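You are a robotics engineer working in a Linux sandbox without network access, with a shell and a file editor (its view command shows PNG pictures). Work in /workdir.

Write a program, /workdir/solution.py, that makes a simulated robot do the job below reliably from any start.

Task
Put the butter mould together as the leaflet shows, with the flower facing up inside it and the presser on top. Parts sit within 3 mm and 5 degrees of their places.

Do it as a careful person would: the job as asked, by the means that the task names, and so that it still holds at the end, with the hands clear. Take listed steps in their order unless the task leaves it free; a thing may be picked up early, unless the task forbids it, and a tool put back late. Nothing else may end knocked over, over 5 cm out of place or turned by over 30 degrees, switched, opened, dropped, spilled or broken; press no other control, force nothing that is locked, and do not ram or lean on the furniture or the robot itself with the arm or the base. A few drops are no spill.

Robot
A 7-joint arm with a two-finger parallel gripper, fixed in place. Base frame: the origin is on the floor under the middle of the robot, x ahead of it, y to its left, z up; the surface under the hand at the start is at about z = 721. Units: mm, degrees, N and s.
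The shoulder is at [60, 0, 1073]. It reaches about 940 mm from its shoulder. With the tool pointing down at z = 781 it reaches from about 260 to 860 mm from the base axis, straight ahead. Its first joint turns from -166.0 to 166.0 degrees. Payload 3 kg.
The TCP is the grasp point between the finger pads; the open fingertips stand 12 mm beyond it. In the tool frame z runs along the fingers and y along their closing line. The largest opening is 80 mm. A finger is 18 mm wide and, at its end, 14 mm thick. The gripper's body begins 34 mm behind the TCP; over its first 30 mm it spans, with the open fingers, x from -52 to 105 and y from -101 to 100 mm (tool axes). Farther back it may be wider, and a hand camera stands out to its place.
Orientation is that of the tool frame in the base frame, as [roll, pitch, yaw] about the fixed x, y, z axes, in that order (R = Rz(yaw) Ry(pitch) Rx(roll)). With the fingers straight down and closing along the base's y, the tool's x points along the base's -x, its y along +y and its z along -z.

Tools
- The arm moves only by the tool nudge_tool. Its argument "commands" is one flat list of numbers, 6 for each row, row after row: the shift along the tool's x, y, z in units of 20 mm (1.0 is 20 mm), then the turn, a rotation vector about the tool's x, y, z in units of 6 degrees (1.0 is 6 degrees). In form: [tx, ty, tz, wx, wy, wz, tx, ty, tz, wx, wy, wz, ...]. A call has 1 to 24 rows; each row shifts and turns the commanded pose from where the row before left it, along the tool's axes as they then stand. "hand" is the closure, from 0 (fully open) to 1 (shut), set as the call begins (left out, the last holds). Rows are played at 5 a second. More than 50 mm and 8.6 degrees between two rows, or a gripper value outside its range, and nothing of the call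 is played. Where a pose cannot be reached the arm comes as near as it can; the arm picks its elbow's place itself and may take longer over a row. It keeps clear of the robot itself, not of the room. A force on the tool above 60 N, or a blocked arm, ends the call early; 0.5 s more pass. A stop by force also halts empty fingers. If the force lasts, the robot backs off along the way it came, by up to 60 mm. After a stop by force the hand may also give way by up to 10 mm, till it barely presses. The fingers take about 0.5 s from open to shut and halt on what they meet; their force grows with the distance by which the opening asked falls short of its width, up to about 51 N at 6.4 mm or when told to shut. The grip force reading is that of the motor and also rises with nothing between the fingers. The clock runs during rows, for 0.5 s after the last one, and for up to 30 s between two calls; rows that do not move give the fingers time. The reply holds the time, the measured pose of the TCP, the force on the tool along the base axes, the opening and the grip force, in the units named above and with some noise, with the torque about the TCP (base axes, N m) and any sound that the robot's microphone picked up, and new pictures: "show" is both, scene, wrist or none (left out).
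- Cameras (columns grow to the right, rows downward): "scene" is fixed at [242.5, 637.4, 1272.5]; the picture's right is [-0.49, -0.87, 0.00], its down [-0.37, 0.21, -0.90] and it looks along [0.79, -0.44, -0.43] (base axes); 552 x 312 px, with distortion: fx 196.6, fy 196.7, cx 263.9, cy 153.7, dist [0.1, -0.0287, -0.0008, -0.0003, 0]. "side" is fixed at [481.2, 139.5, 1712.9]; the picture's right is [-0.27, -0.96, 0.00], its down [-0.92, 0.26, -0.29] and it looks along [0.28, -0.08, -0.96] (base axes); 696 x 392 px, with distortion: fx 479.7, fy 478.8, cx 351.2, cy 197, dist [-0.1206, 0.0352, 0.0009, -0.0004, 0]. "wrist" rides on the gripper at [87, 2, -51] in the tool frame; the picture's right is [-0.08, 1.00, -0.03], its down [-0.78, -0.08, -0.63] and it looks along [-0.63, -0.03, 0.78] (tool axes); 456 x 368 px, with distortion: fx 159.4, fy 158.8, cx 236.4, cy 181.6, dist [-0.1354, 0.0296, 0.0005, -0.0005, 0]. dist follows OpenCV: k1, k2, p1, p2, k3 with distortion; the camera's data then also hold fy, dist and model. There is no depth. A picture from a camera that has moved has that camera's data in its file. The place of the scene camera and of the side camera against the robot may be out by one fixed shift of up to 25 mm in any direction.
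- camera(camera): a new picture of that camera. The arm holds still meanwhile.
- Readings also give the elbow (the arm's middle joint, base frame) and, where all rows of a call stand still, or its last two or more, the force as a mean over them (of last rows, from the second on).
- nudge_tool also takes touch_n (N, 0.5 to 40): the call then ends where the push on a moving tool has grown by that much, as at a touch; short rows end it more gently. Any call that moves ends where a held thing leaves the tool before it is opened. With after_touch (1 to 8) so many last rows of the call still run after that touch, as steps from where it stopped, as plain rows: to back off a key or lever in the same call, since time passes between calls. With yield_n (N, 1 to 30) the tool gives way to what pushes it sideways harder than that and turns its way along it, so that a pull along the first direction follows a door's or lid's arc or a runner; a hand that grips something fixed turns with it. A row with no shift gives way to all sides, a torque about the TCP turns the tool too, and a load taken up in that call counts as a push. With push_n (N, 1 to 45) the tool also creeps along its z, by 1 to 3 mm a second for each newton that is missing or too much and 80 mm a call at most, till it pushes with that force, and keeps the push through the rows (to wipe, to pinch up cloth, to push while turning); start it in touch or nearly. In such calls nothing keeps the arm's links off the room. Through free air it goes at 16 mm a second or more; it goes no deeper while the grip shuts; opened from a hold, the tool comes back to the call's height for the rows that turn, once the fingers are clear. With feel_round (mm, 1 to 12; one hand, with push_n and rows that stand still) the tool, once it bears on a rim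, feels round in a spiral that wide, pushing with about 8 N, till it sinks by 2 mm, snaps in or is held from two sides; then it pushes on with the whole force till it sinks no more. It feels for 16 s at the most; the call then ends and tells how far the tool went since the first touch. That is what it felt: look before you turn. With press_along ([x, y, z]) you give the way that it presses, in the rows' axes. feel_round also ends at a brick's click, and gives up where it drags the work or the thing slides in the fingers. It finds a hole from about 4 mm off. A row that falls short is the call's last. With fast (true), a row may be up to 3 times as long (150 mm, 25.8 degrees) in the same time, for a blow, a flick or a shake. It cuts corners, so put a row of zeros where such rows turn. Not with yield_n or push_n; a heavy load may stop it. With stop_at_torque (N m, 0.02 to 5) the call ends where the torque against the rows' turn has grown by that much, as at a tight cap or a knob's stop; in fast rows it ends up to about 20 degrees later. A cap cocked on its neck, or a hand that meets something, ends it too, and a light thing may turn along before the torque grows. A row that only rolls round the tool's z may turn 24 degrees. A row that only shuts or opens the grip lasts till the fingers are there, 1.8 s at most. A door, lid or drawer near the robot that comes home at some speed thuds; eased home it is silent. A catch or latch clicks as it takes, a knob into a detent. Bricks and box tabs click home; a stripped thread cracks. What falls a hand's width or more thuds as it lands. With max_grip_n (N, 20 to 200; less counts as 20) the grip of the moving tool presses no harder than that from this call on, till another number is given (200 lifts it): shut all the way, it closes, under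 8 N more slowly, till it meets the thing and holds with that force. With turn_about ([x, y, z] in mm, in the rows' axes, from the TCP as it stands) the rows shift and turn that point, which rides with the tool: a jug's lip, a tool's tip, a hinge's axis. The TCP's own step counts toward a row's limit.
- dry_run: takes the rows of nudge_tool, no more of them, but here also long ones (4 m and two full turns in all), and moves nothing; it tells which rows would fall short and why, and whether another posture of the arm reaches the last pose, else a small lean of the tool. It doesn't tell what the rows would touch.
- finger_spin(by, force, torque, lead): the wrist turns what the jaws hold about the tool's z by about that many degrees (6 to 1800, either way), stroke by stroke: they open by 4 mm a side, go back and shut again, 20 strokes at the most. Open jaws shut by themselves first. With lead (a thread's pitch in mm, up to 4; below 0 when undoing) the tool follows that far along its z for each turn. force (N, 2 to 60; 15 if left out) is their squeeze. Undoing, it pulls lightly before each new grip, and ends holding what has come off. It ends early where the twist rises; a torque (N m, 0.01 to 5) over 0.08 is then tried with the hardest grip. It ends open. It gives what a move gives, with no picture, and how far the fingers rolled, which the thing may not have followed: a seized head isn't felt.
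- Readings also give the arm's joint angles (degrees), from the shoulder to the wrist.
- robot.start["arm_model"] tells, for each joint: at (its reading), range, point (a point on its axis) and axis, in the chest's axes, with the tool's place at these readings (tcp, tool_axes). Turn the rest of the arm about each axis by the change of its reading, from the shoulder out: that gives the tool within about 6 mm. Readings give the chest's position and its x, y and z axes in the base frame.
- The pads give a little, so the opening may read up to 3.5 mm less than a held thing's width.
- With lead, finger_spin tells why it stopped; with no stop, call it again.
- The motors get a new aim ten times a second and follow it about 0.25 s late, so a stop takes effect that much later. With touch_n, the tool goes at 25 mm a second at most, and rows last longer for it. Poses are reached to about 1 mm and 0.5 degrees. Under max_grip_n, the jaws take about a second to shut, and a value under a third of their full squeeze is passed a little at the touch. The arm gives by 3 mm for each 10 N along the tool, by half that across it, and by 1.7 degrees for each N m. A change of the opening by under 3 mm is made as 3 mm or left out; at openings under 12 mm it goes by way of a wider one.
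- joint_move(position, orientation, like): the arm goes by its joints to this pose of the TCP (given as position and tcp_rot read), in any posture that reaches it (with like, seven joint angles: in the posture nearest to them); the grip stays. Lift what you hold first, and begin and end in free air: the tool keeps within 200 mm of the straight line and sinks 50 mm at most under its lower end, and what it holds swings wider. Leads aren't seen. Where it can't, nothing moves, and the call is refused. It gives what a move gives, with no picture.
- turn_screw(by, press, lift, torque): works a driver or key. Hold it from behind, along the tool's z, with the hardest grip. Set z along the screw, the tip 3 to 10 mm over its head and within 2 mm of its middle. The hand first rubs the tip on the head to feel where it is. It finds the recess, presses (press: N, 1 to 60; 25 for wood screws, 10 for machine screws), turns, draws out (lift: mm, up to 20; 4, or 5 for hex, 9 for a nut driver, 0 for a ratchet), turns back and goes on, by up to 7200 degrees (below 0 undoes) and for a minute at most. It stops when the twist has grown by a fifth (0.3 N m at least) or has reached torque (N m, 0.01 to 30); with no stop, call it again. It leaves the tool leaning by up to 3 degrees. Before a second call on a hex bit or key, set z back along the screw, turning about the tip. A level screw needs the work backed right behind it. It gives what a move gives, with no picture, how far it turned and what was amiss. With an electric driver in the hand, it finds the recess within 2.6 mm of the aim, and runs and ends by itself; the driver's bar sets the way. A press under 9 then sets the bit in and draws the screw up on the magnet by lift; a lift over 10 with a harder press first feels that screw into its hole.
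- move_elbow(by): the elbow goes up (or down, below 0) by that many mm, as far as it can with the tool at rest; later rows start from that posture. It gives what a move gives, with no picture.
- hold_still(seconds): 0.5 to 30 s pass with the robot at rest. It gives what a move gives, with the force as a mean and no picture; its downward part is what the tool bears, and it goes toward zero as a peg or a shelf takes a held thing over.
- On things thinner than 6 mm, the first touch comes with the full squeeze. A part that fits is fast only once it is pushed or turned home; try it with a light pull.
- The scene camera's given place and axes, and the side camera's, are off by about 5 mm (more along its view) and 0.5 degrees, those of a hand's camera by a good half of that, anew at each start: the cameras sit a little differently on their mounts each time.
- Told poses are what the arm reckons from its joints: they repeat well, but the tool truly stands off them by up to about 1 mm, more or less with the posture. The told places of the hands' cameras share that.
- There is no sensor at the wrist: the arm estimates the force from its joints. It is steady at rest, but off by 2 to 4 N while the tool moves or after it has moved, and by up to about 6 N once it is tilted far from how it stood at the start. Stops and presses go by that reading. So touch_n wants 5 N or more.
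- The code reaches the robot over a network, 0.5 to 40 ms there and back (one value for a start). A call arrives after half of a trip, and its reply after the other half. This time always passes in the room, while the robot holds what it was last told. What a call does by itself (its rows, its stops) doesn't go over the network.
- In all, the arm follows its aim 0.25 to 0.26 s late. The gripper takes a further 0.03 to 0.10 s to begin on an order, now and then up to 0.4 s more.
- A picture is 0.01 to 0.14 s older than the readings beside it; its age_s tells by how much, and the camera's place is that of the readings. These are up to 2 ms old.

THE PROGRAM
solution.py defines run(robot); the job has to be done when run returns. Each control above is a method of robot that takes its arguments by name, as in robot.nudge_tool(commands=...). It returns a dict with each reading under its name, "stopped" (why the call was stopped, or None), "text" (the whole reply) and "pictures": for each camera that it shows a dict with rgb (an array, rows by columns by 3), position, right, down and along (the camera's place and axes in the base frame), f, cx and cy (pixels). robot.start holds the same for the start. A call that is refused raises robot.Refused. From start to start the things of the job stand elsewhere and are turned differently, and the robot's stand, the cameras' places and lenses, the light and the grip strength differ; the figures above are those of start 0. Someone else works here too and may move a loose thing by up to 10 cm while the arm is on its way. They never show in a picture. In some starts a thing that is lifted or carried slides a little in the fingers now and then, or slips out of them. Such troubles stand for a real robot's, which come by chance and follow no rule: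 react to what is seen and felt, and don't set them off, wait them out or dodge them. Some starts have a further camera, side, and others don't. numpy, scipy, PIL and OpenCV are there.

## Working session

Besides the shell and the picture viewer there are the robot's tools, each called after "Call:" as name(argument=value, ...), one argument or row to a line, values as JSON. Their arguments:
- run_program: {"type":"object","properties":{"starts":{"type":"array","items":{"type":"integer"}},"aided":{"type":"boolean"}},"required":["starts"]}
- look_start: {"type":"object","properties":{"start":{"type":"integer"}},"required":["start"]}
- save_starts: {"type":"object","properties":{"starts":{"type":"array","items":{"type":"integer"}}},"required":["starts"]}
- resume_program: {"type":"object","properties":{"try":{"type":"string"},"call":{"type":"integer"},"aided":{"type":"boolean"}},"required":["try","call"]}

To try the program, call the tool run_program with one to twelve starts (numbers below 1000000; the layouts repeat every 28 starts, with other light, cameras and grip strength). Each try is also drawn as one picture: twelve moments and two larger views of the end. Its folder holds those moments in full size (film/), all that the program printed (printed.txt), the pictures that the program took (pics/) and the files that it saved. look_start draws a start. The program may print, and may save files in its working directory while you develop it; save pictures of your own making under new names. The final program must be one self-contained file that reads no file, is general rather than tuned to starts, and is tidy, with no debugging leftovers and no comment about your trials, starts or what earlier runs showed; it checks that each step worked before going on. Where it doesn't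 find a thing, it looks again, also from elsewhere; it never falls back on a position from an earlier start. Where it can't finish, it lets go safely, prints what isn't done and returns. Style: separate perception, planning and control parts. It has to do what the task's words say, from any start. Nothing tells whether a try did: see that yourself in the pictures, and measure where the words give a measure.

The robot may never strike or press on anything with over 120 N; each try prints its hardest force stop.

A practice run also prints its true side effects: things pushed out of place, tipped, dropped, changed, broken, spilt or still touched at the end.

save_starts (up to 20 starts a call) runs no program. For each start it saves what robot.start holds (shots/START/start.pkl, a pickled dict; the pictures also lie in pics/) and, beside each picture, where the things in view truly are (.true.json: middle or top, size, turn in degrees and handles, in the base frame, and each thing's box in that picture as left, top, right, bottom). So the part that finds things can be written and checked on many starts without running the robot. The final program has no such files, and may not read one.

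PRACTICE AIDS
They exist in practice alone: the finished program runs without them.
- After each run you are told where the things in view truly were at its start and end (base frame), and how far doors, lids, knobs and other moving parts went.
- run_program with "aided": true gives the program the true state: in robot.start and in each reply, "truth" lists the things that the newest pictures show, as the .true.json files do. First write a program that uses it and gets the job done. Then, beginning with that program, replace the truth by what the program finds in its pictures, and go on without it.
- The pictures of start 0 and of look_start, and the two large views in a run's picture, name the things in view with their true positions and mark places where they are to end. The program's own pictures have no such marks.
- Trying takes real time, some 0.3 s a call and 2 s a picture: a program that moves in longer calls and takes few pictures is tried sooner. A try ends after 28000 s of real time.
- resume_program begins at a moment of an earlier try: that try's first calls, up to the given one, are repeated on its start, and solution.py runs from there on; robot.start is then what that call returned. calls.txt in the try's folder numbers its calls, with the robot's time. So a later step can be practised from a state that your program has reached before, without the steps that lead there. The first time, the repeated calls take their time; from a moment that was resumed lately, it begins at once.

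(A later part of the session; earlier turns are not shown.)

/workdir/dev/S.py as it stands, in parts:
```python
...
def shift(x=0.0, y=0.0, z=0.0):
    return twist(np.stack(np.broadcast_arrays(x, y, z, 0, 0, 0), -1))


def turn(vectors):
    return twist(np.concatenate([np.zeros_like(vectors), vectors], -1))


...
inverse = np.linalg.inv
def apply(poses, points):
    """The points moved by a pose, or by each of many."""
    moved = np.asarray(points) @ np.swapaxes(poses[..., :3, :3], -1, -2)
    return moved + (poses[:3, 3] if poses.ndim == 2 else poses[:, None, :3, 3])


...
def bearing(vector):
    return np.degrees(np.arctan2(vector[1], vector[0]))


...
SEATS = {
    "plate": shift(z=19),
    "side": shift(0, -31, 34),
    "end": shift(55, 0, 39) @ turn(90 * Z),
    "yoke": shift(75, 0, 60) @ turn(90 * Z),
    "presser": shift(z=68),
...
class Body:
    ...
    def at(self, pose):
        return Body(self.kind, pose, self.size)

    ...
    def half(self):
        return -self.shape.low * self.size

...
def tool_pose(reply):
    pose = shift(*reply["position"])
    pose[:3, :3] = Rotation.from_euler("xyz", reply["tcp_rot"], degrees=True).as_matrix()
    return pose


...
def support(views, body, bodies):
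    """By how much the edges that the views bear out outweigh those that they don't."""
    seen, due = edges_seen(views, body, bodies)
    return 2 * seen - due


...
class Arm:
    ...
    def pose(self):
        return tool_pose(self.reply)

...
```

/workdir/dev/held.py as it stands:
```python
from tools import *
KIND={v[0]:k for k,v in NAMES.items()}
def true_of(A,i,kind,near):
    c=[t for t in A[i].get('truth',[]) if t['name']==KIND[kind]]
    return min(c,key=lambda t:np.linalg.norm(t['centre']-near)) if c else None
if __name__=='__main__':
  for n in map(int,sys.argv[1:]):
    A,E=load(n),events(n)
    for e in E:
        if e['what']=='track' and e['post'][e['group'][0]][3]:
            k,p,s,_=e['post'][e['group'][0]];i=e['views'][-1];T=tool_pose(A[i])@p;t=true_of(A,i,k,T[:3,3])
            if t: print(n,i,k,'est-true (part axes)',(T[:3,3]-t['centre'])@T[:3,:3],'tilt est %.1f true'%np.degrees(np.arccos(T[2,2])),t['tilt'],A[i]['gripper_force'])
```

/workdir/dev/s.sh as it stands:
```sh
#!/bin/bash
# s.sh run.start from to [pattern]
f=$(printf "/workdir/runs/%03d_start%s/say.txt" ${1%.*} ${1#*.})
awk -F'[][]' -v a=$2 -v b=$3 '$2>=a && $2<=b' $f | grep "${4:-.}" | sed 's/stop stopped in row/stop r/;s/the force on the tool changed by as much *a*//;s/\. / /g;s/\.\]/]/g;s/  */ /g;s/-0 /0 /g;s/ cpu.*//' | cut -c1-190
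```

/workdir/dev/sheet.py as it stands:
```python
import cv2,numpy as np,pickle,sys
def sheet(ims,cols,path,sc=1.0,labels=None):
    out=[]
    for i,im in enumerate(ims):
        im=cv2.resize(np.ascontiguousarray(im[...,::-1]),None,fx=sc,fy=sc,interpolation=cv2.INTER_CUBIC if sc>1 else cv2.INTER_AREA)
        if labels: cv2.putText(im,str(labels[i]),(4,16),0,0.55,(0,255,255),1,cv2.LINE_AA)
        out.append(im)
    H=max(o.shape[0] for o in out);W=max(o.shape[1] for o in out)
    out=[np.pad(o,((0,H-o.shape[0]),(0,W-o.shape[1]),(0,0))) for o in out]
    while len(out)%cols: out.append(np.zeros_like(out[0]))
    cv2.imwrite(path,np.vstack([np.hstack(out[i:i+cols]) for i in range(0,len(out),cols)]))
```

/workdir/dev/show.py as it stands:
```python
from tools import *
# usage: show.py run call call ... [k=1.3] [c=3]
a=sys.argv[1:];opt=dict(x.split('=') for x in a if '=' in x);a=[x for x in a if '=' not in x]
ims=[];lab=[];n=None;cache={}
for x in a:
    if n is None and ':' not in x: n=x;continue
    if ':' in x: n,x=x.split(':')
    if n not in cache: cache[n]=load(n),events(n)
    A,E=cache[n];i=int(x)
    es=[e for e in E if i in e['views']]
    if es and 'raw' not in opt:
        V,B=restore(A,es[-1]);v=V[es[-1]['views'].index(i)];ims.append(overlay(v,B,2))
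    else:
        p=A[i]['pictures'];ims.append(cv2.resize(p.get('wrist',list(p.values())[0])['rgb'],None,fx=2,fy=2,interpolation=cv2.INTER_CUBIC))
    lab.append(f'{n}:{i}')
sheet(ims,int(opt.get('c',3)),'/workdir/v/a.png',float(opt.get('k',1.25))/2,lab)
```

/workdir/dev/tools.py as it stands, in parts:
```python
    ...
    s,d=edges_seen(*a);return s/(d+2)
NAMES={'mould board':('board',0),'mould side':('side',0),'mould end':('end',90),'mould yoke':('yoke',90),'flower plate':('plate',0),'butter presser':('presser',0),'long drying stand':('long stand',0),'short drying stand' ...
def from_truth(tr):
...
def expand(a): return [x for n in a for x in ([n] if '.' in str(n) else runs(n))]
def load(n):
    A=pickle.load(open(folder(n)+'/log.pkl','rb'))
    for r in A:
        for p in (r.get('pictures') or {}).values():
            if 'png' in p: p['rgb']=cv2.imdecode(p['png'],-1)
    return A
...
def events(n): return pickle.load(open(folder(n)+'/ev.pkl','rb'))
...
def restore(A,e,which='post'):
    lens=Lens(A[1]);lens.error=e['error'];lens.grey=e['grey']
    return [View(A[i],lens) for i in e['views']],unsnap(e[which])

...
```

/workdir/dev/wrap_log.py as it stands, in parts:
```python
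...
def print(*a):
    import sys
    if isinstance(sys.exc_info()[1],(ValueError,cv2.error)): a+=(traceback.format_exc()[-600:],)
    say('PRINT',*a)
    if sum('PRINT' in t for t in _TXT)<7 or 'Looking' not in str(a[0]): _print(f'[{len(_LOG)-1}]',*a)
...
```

```bash
cd /workdir/dev && python3 - <<'E'
from tools import *
A=load('15.40')
for i in (84,86,88,89,90,93,96,99,102,105,126,127,129):
    r=A[i];tr=r['truth'];b=[t for t in tr if t['name']=='mould board']
    if not b: continue
    b=b[0];B=inverse(shift(*b['centre'])@turn(b['yaw']*Z))
    print(i,b['centre'],b['yaw'],apply(B,np.array(r['position'])).round(1),r['tcp_rot'],*[f"{t['name'][6:]} {apply(B,np.array(t['centre'])).round(1)} {t['yaw']:.0f} t{t['tilt']}" for t in tr if t['name'] in('mould side','mould yoke') and np.linalg.norm(np.subtract(t['centre'],b['centre']))<150])
E
./s.sh 15.35 111 118; python3 show.py 15.40 88 15.35:113 15.35:115 15.35:116 k=1.6 c=2
```

```text
84 [645.0, 24.0, 737.0] -131.0 [259.  116.2  29. ] [180.0, 0.0, -59.6] side [-0.1 29.1 32. ] 49 t0 side [  0.6 -32.6  32. ] -131 t7
86 [645.0, 24.0, 737.0] -131.0 [-31.3  12.8 123. ] [179.9, 0.0, 159.1] side [-0.1 29.1 32. ] 49 t0 side [  0.6 -32.6  32. ] -131 t7 yoke [-31.   12.8 103. ] -111 t0
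88 [645.0, 24.0, 737.0] -131.0 [-71.4  -0.6  98.6] [179.9, -0.1, 139.2] side [-0.1 29.1 32. ] 49 t0 side [ -0.9 -32.5  32. ] -131 t7 yoke [-70.9  -0.7  79. ] -131 t0
89 [645.0, 24.0, 737.0] -131.0 [-71.5  -0.7  95.9] [179.9, -0.1, 139.2] side [-0.1 29.1 32. ] 49 t0 side [ -0.9 -32.5  32. ] -131 t7 yoke [-70.9  -0.7  76. ] -131 t0
90 [645.0, 24.0, 737.0] -131.0 [-71.6  -0.6  90.4] [179.9, -0.1, 139.2] side [-0.1 29.1 32. ] 49 t0 side [ -0.9 -32.5  32. ] -131 t7 yoke [-70.9  -0.7  71. ] -131 t1
93 [645.0, 24.0, 737.0] -131.0 [-72.2   0.4  82.4] [179.9, -0.2, 139.3] side [-1.  25.6 32. ] 49 t7 side [ -0.9 -32.5  32. ] -131 t7 yoke [-72.4  -2.   64. ] -131 t10
96 [645.0, 24.0, 737.0] -131.0 [-71.4  -2.   88. ] [-179.9, 8.8, 139.8] side [-0.1 29.1 32. ] 50 t2 side [  0.6 -32.6  32. ] -131 t7 yoke [-71.   -2.1  70. ] -130 t3
99 [645.0, 24.0, 737.0] -131.0 [-72.4  -2.   89.1] [-179.8, 11.0, 139.7] side [-1.5 29.2 32. ] 50 t0 side [ -0.9 -32.5  32. ] -131 t7 yoke [-72.3  -0.6  70. ] -130 t1
102 [645.0, 24.0, 737.0] -131.0 [-72.6  -3.5  88.3] [179.9, 11.5, 139.6] side [-0.9 27.  32. ] 50 t3 side [ -0.9 -32.5  32. ] -131 t7 yoke [-72.5  -3.4  70. ] -130 t3
105 [645.0, 24.0, 737.0] -131.0 [-71.5   0.7  88.5] [179.9, 14.0, 139.4] side [-1.5 29.2 32. ] 50 t0 side [ -0.7 -29.7  32. ] -131 t0 yoke [-71.5   1.5  70. ] -130 t1
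126 [645.0, 24.0, 737.0] -131.0 [-71.4   0.6  97.1] [-179.8, 10.1, -40.2] side [-1.5 29.2 32. ] 50 t0 side [ -0.7 -29.7  32. ] -131 t0 yoke [-71.7  -1.4  76. ] 50 t0
127 [645.0, 24.0, 737.0] -131.0 [-71.6   0.7  77.5] [-179.8, 10.2, -40.2] side [-1.5 29.2 32. ] 50 t0 side [ -0.7 -29.7  32. ] -131 t0 yoke [-71.7  -1.4  56. ] 50 t0
129 [645.0, 24.0, 737.0] -131.0 [-71.4   6.4 146.8] [-179.8, 10.2, -40.2] side [-1.5 29.2 32. ] 50 t0 side [ -0.7 -29.7  32. ] -131 t0 yoke [-71.7  -1.4  56. ] 50 t0
[111] let go presser [ 0.4 -0.7 -0.3 0.2 -0.1 -0.1] [ 80 40 -39 112 44 44 59]
[113] track board 1 0.91 [0.1 0 0 0 0 0.1]
[113] track presser 1 0.78 [ 3.4 -2 2.9 -0.3 -0.1 0 ]
[113] PRINT Looking again: the presser doesn't seem to sit right.
[118] track board 4 0.86 [0 0.5 0 0 0 -0.1]
[118] track long stand 4 0.92 [0 1.4 0 0 0 0 ]
[118] track short stand 4 0.86 [-0.3 0.4 0 0 0 0.1]
[118] track side 4 0.88 [ 0.2 -1.7 0.5 -3.2 0 0 ]
[118] track side 4 0.86 [0 -0.2 0.5 0 0 -0.1]
[118] track end 4 0.84 [-0.5 -0.3 0 0 0 -0.1]
[118] track end 4 0.85 [ 0.3 -1.5 0 0 0 -0.2]
[118] track presser 4 0.81 [-1.2 0.9 -1.6 -0.3 -0.8 -0.5]
[118] track plate 4 0.52 [0 -0.1 0 0 0 0 ]
[118] track yoke 4 0.88 [-0.5 -0.3 0.3 -1 0 -0.1]
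[118] track yoke 4 0.92 [-0.4 -0.3 -0.2 -0.5 -0.2 0.4]
[118] search presser [500 414 797] [ 0.02 -0.01 1 ] [0.87]
[118] accept presser [500 414 797] [ 0.02 -0.01 1 ] False
[118] UPDATE todo 1 missing []
```

View /workdir/v/a.png

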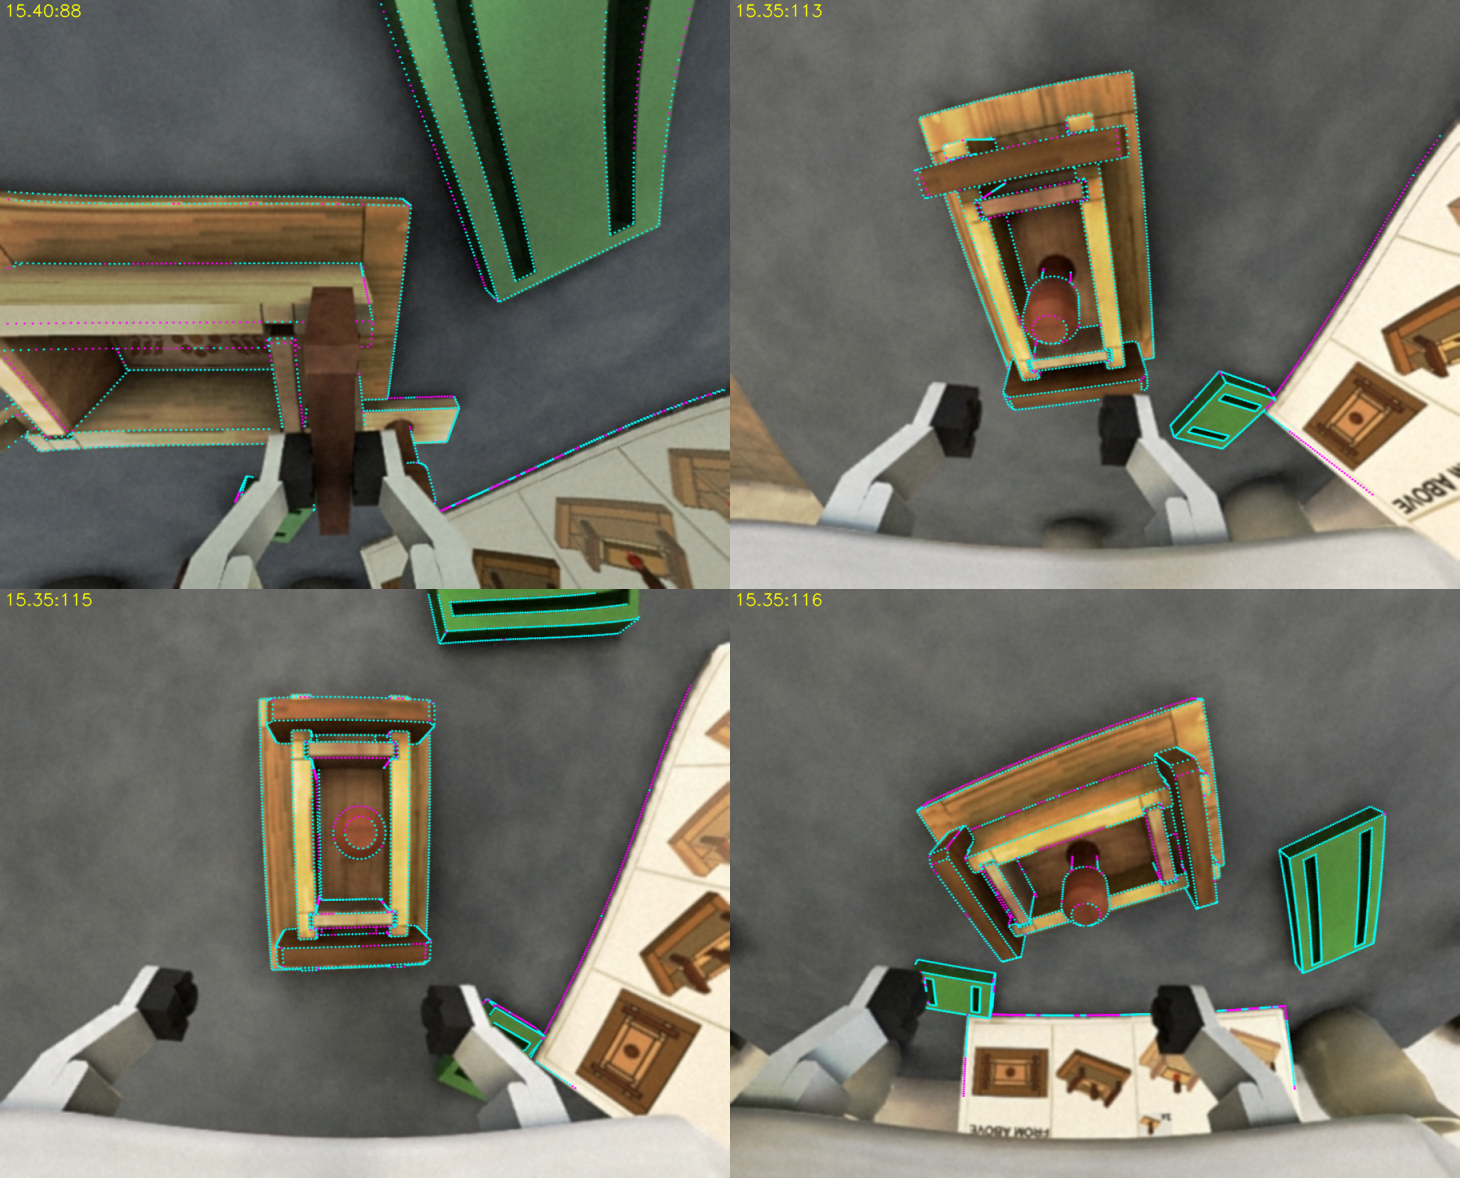

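```bash
cd /workdir/dev && cat > tilt.py <<'E'
from tools import *
for n in expand(sys.argv[1:]):
    A=load(n);last={}
    for i,r in enumerate(A):
        tr=r.get('truth',[]);b=[t for t in tr if t['name']=='mould board']
        if not b or 'position' not in r: continue
        b=b[0];B=inverse(shift(*b['centre'])@turn(b['yaw']*Z));P=lambda t:apply(B,np.array(t['centre']))
        for t in tr:
            p=P(t)
            if t['name']=='mould side' and np.abs(p).max()<36:
                k=p[1]>0
                if abs(t['tilt']-last.get(k,0))>2:
                    last[k]=t['tilt'];print(n,i,'side',p.round(1),t['tilt'],'tcp',apply(B,np.array(r['position'])).round(),r['finger_gap'],*[f"{u['name'][6:]} {P(u).round(1)} t{u['tilt']}" for u in tr if u['name'] in('mould end','flower plate') and np.abs(P(u)).max()<100])
E
python3 tilt.py 10 11.20 11.22 13 14.51 14.28 14.29 14.32 15 | sed 's/\. / /g;s/  */ /g' | cut -c1-200
```

```text
10.2 94 side [ -0.6 -32.4 32 ] 7 tcp [51 -2 51.] 9.2 end [-51.8 -0 36 ] t0 end [50.5 -1.8 37 ] t0 plate [-0 0 18.] t0
10.2 113 side [ -0.3 -30.4 32 ] 2 tcp [70 3 89.] 12.0 end [-51 -1.2 36 ] t0 end [50.6 -0.8 36 ] t0 plate [-0 0 18.] t0
10.12 77 side [ -0.5 -30.5 32 ] 3 tcp [-52 -1 51.] 9.4 end [52.5 -0.3 36 ] t0 end [-51.9 -0.4 36 ] t0 plate [ 0.6 -0.8 18 ] t0
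10.12 78 side [ -0.4 -29.1 32 ] 0 tcp [-52 -1 51.] 25.4 end [52.5 -0.3 36 ] t0 end [-51.7 1 36 ] t0 plate [ 0.6 -0.8 18 ] t0
10.12 116 side [-0.1 31.2 32 ] 3 tcp [ 72 -14 87.] 12.6 end [51.3 2.6 38 ] t3 end [-52.3 3.2 37 ] t3 plate [ 0.8 0.6 18 ] t0
10.12 116 side [ -0.9 -26.9 32 ] 4 tcp [ 72 -14 87.] 12.6 end [51.3 2.6 38 ] t3 end [-52.3 3.2 37 ] t3 plate [ 0.8 0.6 18 ] t0
10.12 118 side [-0.2 29.8 32 ] 0 tcp [ 72 -17 96.] 12.6 end [51.9 0.4 36 ] t0 end [-52.4 1.7 36 ] t0 plate [ 0.8 0.6 18 ] t0
10.12 118 side [ -0.4 -29.1 32 ] 0 tcp [ 72 -17 96.] 12.6 end [51.9 0.4 36 ] t0 end [-52.4 1.7 36 ] t0 plate [ 0.8 0.6 18 ] t0
10.15 69 side [ 0.2 -33.2 33 ] 8 tcp [-54 -2 64.] 9.0 end [-53.6 -1.8 38 ] t2 plate [ 0 0 18.] t0
10.15 92 side [ -0.7 -30.4 33 ] 0 tcp [ 73 -1 102.] 12.6 end [-54.1 0.1 38 ] t0 end [53.2 -0.4 38 ] t0 plate [ 0 0 18.] t0
11.20 72 side [ 0.7 -35.3 34 ] 8 tcp [-54 0 54.] 10.0 end [-53.6 -1.5 39 ] t0 plate [ 0 0 19.] t0
11.20 133 side [ -0.3 -31.1 34 ] 0 tcp [ 1 -30 53.] 12.0 end [-54.3 -0.3 39 ] t0 end [55.4 1.2 39 ] t0 plate [ 0 -0 19.] t0
14.51 126 side [ 1 34.2 34 ] 6 tcp [-54 -1 54.] 9.9 end [-53.8 1.8 39 ] t0 end [55.4 -0.2 39 ] t0 plate [ 1 -0.3 19 ] t0
14.51 142 side [ 1 -27.5 34 ] 8 tcp [76 -6 90.] 12.7 end [-53.9 5 41 ] t7 end [54.9 5.2 41 ] t7 plate [ 1.5 1.6 19 ] t0
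14.51 144 side [ 0.7 -28.5 34 ] 5 tcp [ 76 -5 104.] 12.7 end [-54.5 3.1 40 ] t4 end [55.3 3 40 ] t4 plate [ 1.5 1.6 19 ] t0
14.51 146 side [ 1.1 -30.7 34 ] 0 tcp [ 76 -4 106.] 12.7 end [-53.8 1.8 39 ] t0 end [55 2 39.] t0 plate [ 1.5 1.6 19 ] t0
14.51 150 side [ 0.4 -29.4 34 ] 3 tcp [ 77 -0 104.] 12.7 end [-53.8 1.8 39 ] t1 end [55.9 1.7 39 ] t1 plate [ 1.5 1.6 19 ] t0
14.51 153 side [ -0.2 -31.3 34 ] 0 tcp [ 75 -4 103.] 12.7 end [-55.1 1.2 39 ] t0 end [54.7 1.1 39 ] t0 plate [ 0.3 1 19 ] t0
14.51 154 side [ -0.2 -28.2 34 ] 6 tcp [75 -5 88.] 12.7 end [-54.5 3.1 41 ] t5 end [54.3 3.3 41 ] t5 plate [ 0.3 1 19 ] t0
14.51 155 side [ -0.2 -31.3 34 ] 1 tcp [ 76 -4 128.] 12.7 end [-55.1 1.2 39 ] t0 end [54.7 1.1 39 ] t0 plate [ 0.3 1 19 ] t0
14.51 202 side [ 0.2 -33.5 34 ] 5 tcp [ 0 30 94.] 12.0 end [-54 -2.3 40 ] t3 end [55.1 -1.2 39 ] t1 plate [ 1.2 0.7 19 ] t0
14.51 207 side [ 0.1 -30.4 34 ] 0 tcp [-0 31 56.] 27.9 end [-55.1 1.2 39 ] t0 end [54.4 0.1 39 ] t0 plate [ 0.3 1 19 ] t0
14.51 207 side [-1.1 30.7 34 ] 0 tcp [-0 31 56.] 27.9 end [-55.1 1.2 39 ] t0 end [54.4 0.1 39 ] t0 plate [ 0.3 1 19 ] t0
15.33 72 side [-0.9 32.7 33 ] 7 tcp [-53 1 51.] 9.4 end [-52.9 1.2 37 ] t0 plate [-0.2 1 18 ] t0
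15.33 97 side [-1.2 29.6 32 ] 0 tcp [-71 1 99.] 12.2 end [-52.6 0.3 37 ] t0 end [52.4 0.7 37 ] t0 plate [-0.2 1 18 ] t0
15.40 77 side [ 0.6 -32.6 32 ] 7 tcp [51 -1 50.] 9.3 end [-51.7 0.1 36 ] t0 end [51.6 -1.5 36 ] t0 plate [ 0.7 -0.8 18 ] t0
15.40 93 side [-1 25.6 32 ] 7 tcp [-72 0 82.] 12.2 end [-52 -4.2 39 ] t6 end [52.2 -3.7 39 ] t6 plate [ 0.7 -0.8 18 ] t0
15.40 94 side [-0.8 28.4 32 ] 1 tcp [-72 0 98.] 12.2 end [-52.6 -2 36 ] t0 end [51 -0.7 36 ] t0 plate [ 0.7 -0.8 18 ] t0
15.40 105 side [ -0.7 -29.7 32 ] 0 tcp [-71 1 88.] 12.2 end [-51.8 -1.3 36 ] t0 end [51.7 -0.1 36 ] t0 plate [-0.1 -1.4 18 ] t0
```

```bash
cd /workdir/dev && cat > bias.py <<'E'
from tools import *
from held import KIND
R={}
for n in expand(sys.argv[1:]):
    A,E=load(n),events(n)
    for e in E:
        if e['what']!='grip': continue
        k,p,s,_=e['post'][e['group'][0]];i=e['views'][0];g=A[i]['finger_gap'];hand=[]
        j=i+1
        while j<len(A) and 'finger_gap' in A[j] and abs(A[j]['finger_gap']-g)<3 and 'touch_n' not in A[j]['call'][1]:
            T=tool_pose(A[j]);c=[t for t in A[j]['truth'] if t['name']==KIND[k] and np.linalg.norm(t['centre']-(T@p)[:3,3])<5]
            if c: hand.append((c[0]['centre']-(T@p)[:3,3])@T[:3,:3])
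            j+=1
        if j>=len(A) or 'touch_n' not in A[j]['call'][1] or len(hand)<3: continue
        r=A[j-1];T=tool_pose(r);b=[t for t in r['truth'] if t['name']=='mould board']
        if not b or not c or np.linalg.norm((T[:3,3]-b[0]['centre'])[:2])>100: continue
        be=[x for x in E if x['what']=='track' and x['views'][0]<j and x['group'] and x['post'][x['group'][0]][0]=='board'][-1];B=be['post'][be['group'][0]][1]
        H=turn(bearing(T[:3,0])*Z)[:3,:3];b=b[0];Bt=shift(*b['centre'])@turn(bearing(B[:3,0])*Z);S0=SEATS[k][:3,3]*b['size'][0]/230
        d=min((c[0]['centre']-apply(Bt,S0*m) for m in((1,1,1),(-1,-1,1))),key=np.linalg.norm)
        R.setdefault(k,[]).append(np.r_[(d@H)[:2],np.mean(hand,0),(B[:3,3]-b['centre'])@H])
for k,v in R.items(): print(k,len(v),'total xy | true-in-hand xyz | board est-true',np.mean(v,0),np.std(v,0))
E
python3 bias.py 10 11 13 14 15
```

```text
plate 30 total xy | true-in-hand xyz | board est-true [ 0.48 -0.59  0.52 -0.01  0.26 -0.04 -0.56 -0.13] [0.77 0.57 0.57 0.31 0.9  0.58 0.47 0.58]
side 61 total xy | true-in-hand xyz | board est-true [-0.03 -0.56  0.13  0.11  0.1  -0.09 -0.39 -0.1 ] [0.66 0.69 0.37 0.38 0.56 0.48 0.59 0.58]
end 58 total xy | true-in-hand xyz | board est-true [-0.26 -0.25  0.1  -0.01 -0.05 -0.2  -0.32 -0.05] [0.81 0.59 0.69 0.34 0.61 0.64 0.47 0.58]
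yoke 61 total xy | true-in-hand xyz | board est-true [-0.06 -0.22  0.09 -0.09  0.11 -0.26 -0.39 -0.02] [0.83 0.76 0.56 0.4  0.79 0.68 0.57 0.57]
presser 29 total xy | true-in-hand xyz | board est-true [ 0.5  -0.34  0.49  0.08  0.07  0.06 -0.18 -0.07] [0.71 0.67 0.72 0.26 0.69 0.6  0.56 0.61]
```

```bash
cd /workdir/dev && cat > lean.py <<'E'
from tools import *
R=[]
for n in expand(sys.argv[1:]):
    A,E=load(n),events(n)
    for e in E:
        if e['what']!='track' or len(e['views'])>1 or not e['group'] or e['post'][e['group'][0]][0]!='end': continue
        V,B=restore(A,e);bd=[b for b in B if b.kind=='board'][0];i=e['views'][0]
        if np.linalg.norm(B[e['group'][0]].middle-bd.middle)>80: continue
        for s in B:
            if s.kind=='side' and np.linalg.norm(s.middle-bd.middle)<60:
                o=[b for b in B if b is not s];foot=shift(0,-s.half[1],-s.half[2]);L=np.arange(-1,11)
                sup=np.array([support(V,s.at(s.pose@foot@turn(a*X)@inverse(foot)),o) for a in L])
                t=[t['tilt'] for t in A[i]['truth'] if t['name']=='mould side' and np.linalg.norm(t['centre']-s.middle)<15]
                R.append((t[0] if t else -1,L[sup.argmax()]))
                if max(R[-1])>2: print(n,i,t,L[sup.argmax()],sup.round())
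print(len(R))
E
python3 lean.py 10 11.20 11.22 13 14 15 | sed 's/\. / /g;s/  */ /g'
```

```text
10.2 96 [7] 7 [ 30 -10 -37 -25 -43 -38 72 123 134 126 56 -51.]
10.15 71 [8] 7 [-32 -41 -55 -61 -52 -29 108 136 146 108 -47 -68.]
10.15 84 [7] 7 [ -1 -41 -23 -43 -37 -26 102 123 135 -7 -48 -66.]
11.20 75 [7] 6 [-84 -97 -90 -82 -76 -52 49 177 176 115 2 -81.]
11.20 88 [7] 6 [ 15 -72 -60 -51 -60 -40 91 153 152 117 66 -48.]
14.51 129 [7] 6 [-100 -86 -95 -99 -71 -81 -90 135 70 -110 -123 -120.]
15.33 74 [7] 7 [ -77 -73 -91 -61 -75 -72 -52 17 132 -116 -100 -96.]
15.33 86 [5] 5 [ -98 -89 -46 -34 -60 -31 154 -62 -89 -90 -112 -95.]
15.40 79 [7] 7 [ 36 -57 -32 -14 -25 -12 102 148 151 138 64 -21.]
128
```

```bash
cd /workdir && wc -l src/*.py && cat src/60_job.py
```

```text
  216 src/00_head.py
  138 src/10_kit.py
  301 src/20_view.py
  272 src/30_find.py
  232 src/35_scene.py
  271 src/40_plan.py
   87 src/50_arm.py
  297 src/60_job.py
 1814 total

class Job:
    """The steps of the work, each with its check."""

    # How many steps in a row may pass without one more part coming into its seat.
    PATIENCE = 16
    SURVEY_SWERVES = (0, 15, -15, 30, -30)
    # Headings and pitches of the views round a spot.
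    ROUND_VIEWS = ((170, 0), (90, 25), (-10, 0), (-80, 25))
    # Attempts to let a part in: how far to the side of its place, and with what push.
    ATTEMPTS = ((0, 0, 7), (0, 0, 10), (0, 0.9, 10), (0, -0.9, 10), (1.5, 0, 12), (-1.5, 0, 12))

    def __init__(self, robot):
        self.arm, self.troubles = Arm(robot), (Setback, robot.Refused, ValueError, cv2.error)
        self.arm.follow([], show=True)
        self.scene = Scene(Lens(self.arm.reply))
        self.hand = Hand(self.scene.lens)
        # The held part, its move, and the view and its pose at the grip.
        self.part = self.move = self.gripped = None
        self.focus, self.balked, self.surveys = None, False, 0

    # ---- moving and looking

    def view(self):
        if "wrist" not in (self.arm.reply.get("pictures") or {}):
            self.go([], show=True)
        return View(self.arm.reply, self.scene.lens)

    def cloud(self, gap=None):
        """All that moves with the tool."""
        return np.vstack([self.hand.cloud(self.arm.gap if gap is None else gap)] + ([self.part.cloud()] if self.part else []))

    def go(self, poses, **options):
        arrived = self.arm.follow(poses, **options)
        self.check_grip()
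        if not arrived:
            raise Setback(f"the arm didn't get there ({self.arm.reply['stopped'] or 'out of reach'})")

    def feel(self, pose, step, force=7.0, show=False):
        """Goes down to the pose until it touches. Returns how far above it the tool has stopped."""
        self.arm.follow([pose], step=step, touch=force, show=show)
        self.check_grip()
        return (self.arm.pose - pose)[2, 3]

    def travel(self, goal, gap=None):
        self.go(route(self.scene.relief(), self.cloud(gap), self.arm.aim, goal), gap=gap, show=True)

    def look(self, target, distance, heading, pitch):
        gap = None if self.part else WIDEST_GAP
        self.travel(viewpoint(self.scene.lens, self.scene.relief(), self.cloud(gap), target, distance, heading, pitch), gap)
        return self.view()

    def look_round(self, spot):
        target, distance = np.r_[spot[:2], self.scene.table.height + 20], max(230, self.scene.lens.focal[0])
        forward = heading_and_lean(self.arm.aim)[0] - azimuth(target) > 45
        return [self.look(target, distance, *angles) for angles in self.ROUND_VIEWS[::1 if forward else -1]]

    def look_along(self, azimuths, reach, distance, heading, pitch):
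        foot = np.r_[SHOULDER[:2], self.scene.table.height]
        return [self.look(foot + reach * direction(angle), distance, heading, pitch) for angle in azimuths]

    def survey(self):
        """Looks over the whole table, each time from elsewhere, finds the kit, and measures both it and the camera."""
        scene, table = self.scene, self.scene.table
        swerve = self.SURVEY_SWERVES[self.surveys % len(self.SURVEY_SWERVES)]
        self.surveys, self.focus = self.surveys + 1, None
        views = self.look_along(np.array([-12, 20, 52]) + swerve, 660, 470, swerve, 0)
        if scene.lens.grey is None:
            scene.lens.grey = table.grey(views)
        if not scene.board:
            table.chart(views, scene.bodies)
            scene.discover(views, ["board"])
        if not scene.board:
            raise Setback("the board isn't in sight")
        middle = scene.board.middle
        reach = min(np.linalg.norm((middle - SHOULDER)[:2]) + 70, 720)
        views += self.look_along(azimuth(middle) + np.array([20, 0, -20]) + swerve, reach, 390, 175, 25)
        scene.calibrate(views, [scene.board], (12, 9, 7, 5, 5))
        views += self.look_round(scene.board.middle)
        scene.calibrate(views, [scene.board], (9, 7, 5, 5, 3, 2, 2, 1.5))
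        table.chart(views, scene.bodies)
        scene.update(views[:6])
        scene.calibrate(views, scene.upright(), (3, 2, 1.5, 1.5))
        table.chart(views, scene.bodies, with_clutter=True)
        scene.note_markings(views)
        return views

    def confirm(self, body):
        """Measures a body anew in the picture at hand, unless it is hidden. It has to be about where it was."""
        before, self.focus, views = body.pose, body.middle, [self.view()]
        if in_sight(views, body, self.scene.bodies, 0.04):
            if self.scene.track(views, body) < SEEN or max(apart(before, body.pose)) > 8:
                raise Setback(f"the {body.kind} is not where it was")

    # ---- taking and putting

    def check_grip(self):
        if self.part and self.arm.gap < 3:
            part = self.let_go()
            self.scene.lose(part)
            raise Setback(f"the {part.kind} has slipped out of the fingers")

    def let_go(self):
        part, self.part, self.balked = self.part, None, False
        part.pose, part.held = self.arm.pose @ part.pose, False
        self.focus = part.middle
        return part

    def choose_move(self, part, aside=False):
        """The best move in reach that brings a part nearer to its seat, or aside. None if there is none."""
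        scene, relief = self.scene, self.scene.relief(part)
        if part.held:
            grips = [Grips(inverse(part.pose)[None], np.zeros(1), self.move.width, self.move.opening)]
            direct = self.move.place.anchor is scene.board and not self.balked
        else:
            grips = list(takes(self.hand, scene.relief(), part.pose, grips_on(self.hand, part)))
            direct = scene.freedom(part) != ANYHOW and part.pose[2, 2] > 0.98
        if not grips:
            return None
        for places in [rests(scene, relief, part)] if aside else stages(scene, relief, part, direct):
            for move in moves(self.hand, relief, grips, places)[:8]:
                take, cloud = self.arm.aim if part.held else part.pose @ move.grip, self.hand.cloud(move.opening)
                way = route(relief, cloud, self.arm.aim, take) + route(relief, cloud, take, where(move.place) @ move.grip)
                if is_sure(part, move) and self.arm.reaches(way):
                    return move
        return None

    def pick(self, part, move):
        self.focus = part.middle
        self.travel(raised(part.pose @ move.grip, 65), move.opening)
        self.confirm(part)
        take = part.pose @ move.grip
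        self.go([raised(take, 62)])
        if self.feel(take, 5, show=True) > 3:
            raise Setback(f"something is in the way to the {part.kind}")
        if self.arm.reply["stopped"]:
            self.go([raised(self.arm.aim, 1)], show=True)
        self.confirm(part)
        self.arm.follow([], gap=0, show=True)
        if abs(self.arm.gap - move.width) > 5:
            self.arm.follow([], gap=move.opening)
            raise Setback(f"the fingers didn't get the {part.kind}")
        off = inverse(self.arm.pose) @ take
        part.pose, part.held = shift(y=-off[1, 3]) @ off @ inverse(move.grip), True
        self.part, self.gripped = part, (self.view(), part.pose)
        self.go([raised(self.arm.aim, 16)], step=6)

    def aim_at(self, place, x=0.0, y=0.0):
        """Measures the held part and its place in one picture. Returns the tool pose that joins them."""
        view, self.part.pose = self.gripped
        self.part.pose = slide_between(view, self.view(), self.part, self.scene.bodies) @ self.part.pose
        if place.anchor:
            self.confirm(place.anchor)
        goal = where(place) @ shift(x, y) @ inverse(self.part.pose)
        if self.scene.relief().clearance(goal[None], self.hand.cloud(self.arm.gap))[0] < -3:
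            self.balked = True
            raise Setback(f"the {self.part.kind} has slid too far in the fingers")
        return goal

    def insert(self, place):
        """Lets the held part down until it bears on the floor of its place. Returns how far above that it has stopped."""
        self.travel(raised(where(place) @ inverse(self.part.pose), place.entry + 30))
        goal, self.balked = self.aim_at(place), True
        for x, y, push in self.ATTEMPTS:
            self.go([raised(goal, place.entry + 5)], step=10, show=True)
            goal = self.aim_at(place, x, y)
            self.go([raised(goal, place.entry + 3)], step=3)
            proud = self.feel(raised(goal, -3), 2.5, push) - 3
            if proud < 4 or not place.entry:
                return proud
        raise Setback(f"the {self.part.kind} doesn't go in")

    def withdraw(self, relief):
        """Opens the fingers as far as there is room, and draws them back off the part."""
        gaps = np.minimum(self.move.width + np.array(RELEASE_PLAYS), WIDEST_GAP)
        roomy = relief.clearance(raised(self.arm.pose[None], 2), self.hand.finger_cloud(gaps[0]), 3)[0] > 1
        self.go([], gap=gaps[0 if roomy else 1])
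        back = self.arm.aim @ shift(z=-35)
        self.go([back, raised(back, 35)], step=20, show=True)

    def put(self, place):
        proud, relief = self.insert(place), self.scene.relief()
        part = self.let_go()
        part.pose = where(place)
        self.withdraw(relief)
        if place.anchor:
            self.confirm(place.anchor)
            part.pose = where(place)
        self.confirm(part)
        self.scene.judge([self.view()], part)
        if place.anchor is self.scene.board and (proud > 2.5 or part not in self.scene.seated):
            raise Setback(f"the {part.kind} doesn't seem to sit right")

    def shift_one(self, parts, aside=False):
        """Makes the move of the first of the parts that has one. Returns whether any had."""
        for part in parts:
            move = self.choose_move(part, aside)
            if move:
                self.move = move
                if not part.held:
                    self.pick(part, move)
                self.put(move.place)
                return True
        return False

    def draw(self, part):
        """Presses on a part with the shut fingers and draws it to where it can be taken. Returns whether there is a way."""
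        self.focus, plan = part.middle, drag(self.hand, self.scene, part)
        if plan is None:
            return False
        press, way = plan
        self.travel(raised(press, 50), WIDEST_GAP)
        self.confirm(part)
        self.go([], gap=0)
        if not 2 < self.feel(raised(press, -8), 4) < 14:
            raise Setback(f"the fingers didn't meet the {part.kind}")
        self.go([raised(self.arm.aim, -2.5)])
        self.arm.follow([shift(*way) @ self.arm.aim], step=6)
        part.pose = shift(*way) @ part.pose
        self.go([raised(self.arm.aim, 50)], step=10)
        self.go([], gap=WIDEST_GAP, show=True)
        self.confirm(part)
        return True

    # ---- the whole

    def advance(self, kind):
        """Brings a part of this kind to its seat, or a step nearer to it."""
        scene = self.scene
        parts = sorted(scene.loose(kind), key=lambda part: (round(part.pose[2, 2], 2), np.linalg.norm(part.middle)))
        self.arm.lift_elbow()
        if not (self.shift_one(parts) or self.draw(parts[0]) or self.shift_one(scene.in_way_of(parts[0]), aside=True)):
            raise Setback(f"there is no way to take the {kind}")

    def step(self):
        """Does what is due next. Returns True once a last look has shown the mould complete."""
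        scene, to_do = self.scene, self.scene.to_do()
        if not scene.board or (to_do and to_do[0] in scene.missing()):
            self.survey()
        elif self.part:
            if not self.shift_one([self.part]):
                self.set_down()
                raise Setback("there was no place for the part in the hand")
        elif to_do:
            self.advance(to_do[0])
        else:
            scene.update(self.look_round(scene.board.middle))
            return not scene.to_do()
        return False

    def recover(self):
        """Draws back, and finds out how things stand round the spot of the last step."""
        if self.focus is not None:
            self.arm.follow([raised(self.arm.aim, 40)], step=10)
            self.check_grip()
            self.scene.update(self.look_round(self.focus))

    def set_down(self):
        """Lays the held part, if there is one, on the table just as it hangs."""
        if not self.part:
            return
        relief = self.scene.relief()
        goal = shift(*free_spot(self.scene, relief) - apply(self.arm.aim, self.part.middle)) @ self.arm.aim
        goal = raised(goal, -relief.clearance(goal[None], self.cloud())[0])
        self.travel(raised(goal, 30))
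        self.feel(raised(goal, -3), 2.5)
        self.scene.lose(self.let_go())
        self.withdraw(relief)

    def assemble(self):
        fewest, idle, setbacks = len(ORDER), 0, 0
        while idle < self.PATIENCE:
            try:
                if setbacks:
                    self.recover()
                if setbacks % 4 == 3:
                    self.set_down()
                    self.survey()
                if self.step():
                    return
                setbacks = 0
            except self.troubles as trouble:
                print(f"Looking again: {trouble}.")
                setbacks += 1
            left = len(self.scene.to_do())
            fewest, idle = (left, 0) if left < fewest else (fewest, idle + 1)
        self.give_up()

    def give_up(self):
        with suppress(*self.troubles):
            self.set_down()
            self.go([raised(self.arm.aim, 80)], step=10)
        print("Not done:", ", ".join(self.scene.to_do()) or "the last check")


def run(robot):
    Job(robot).assemble()
```

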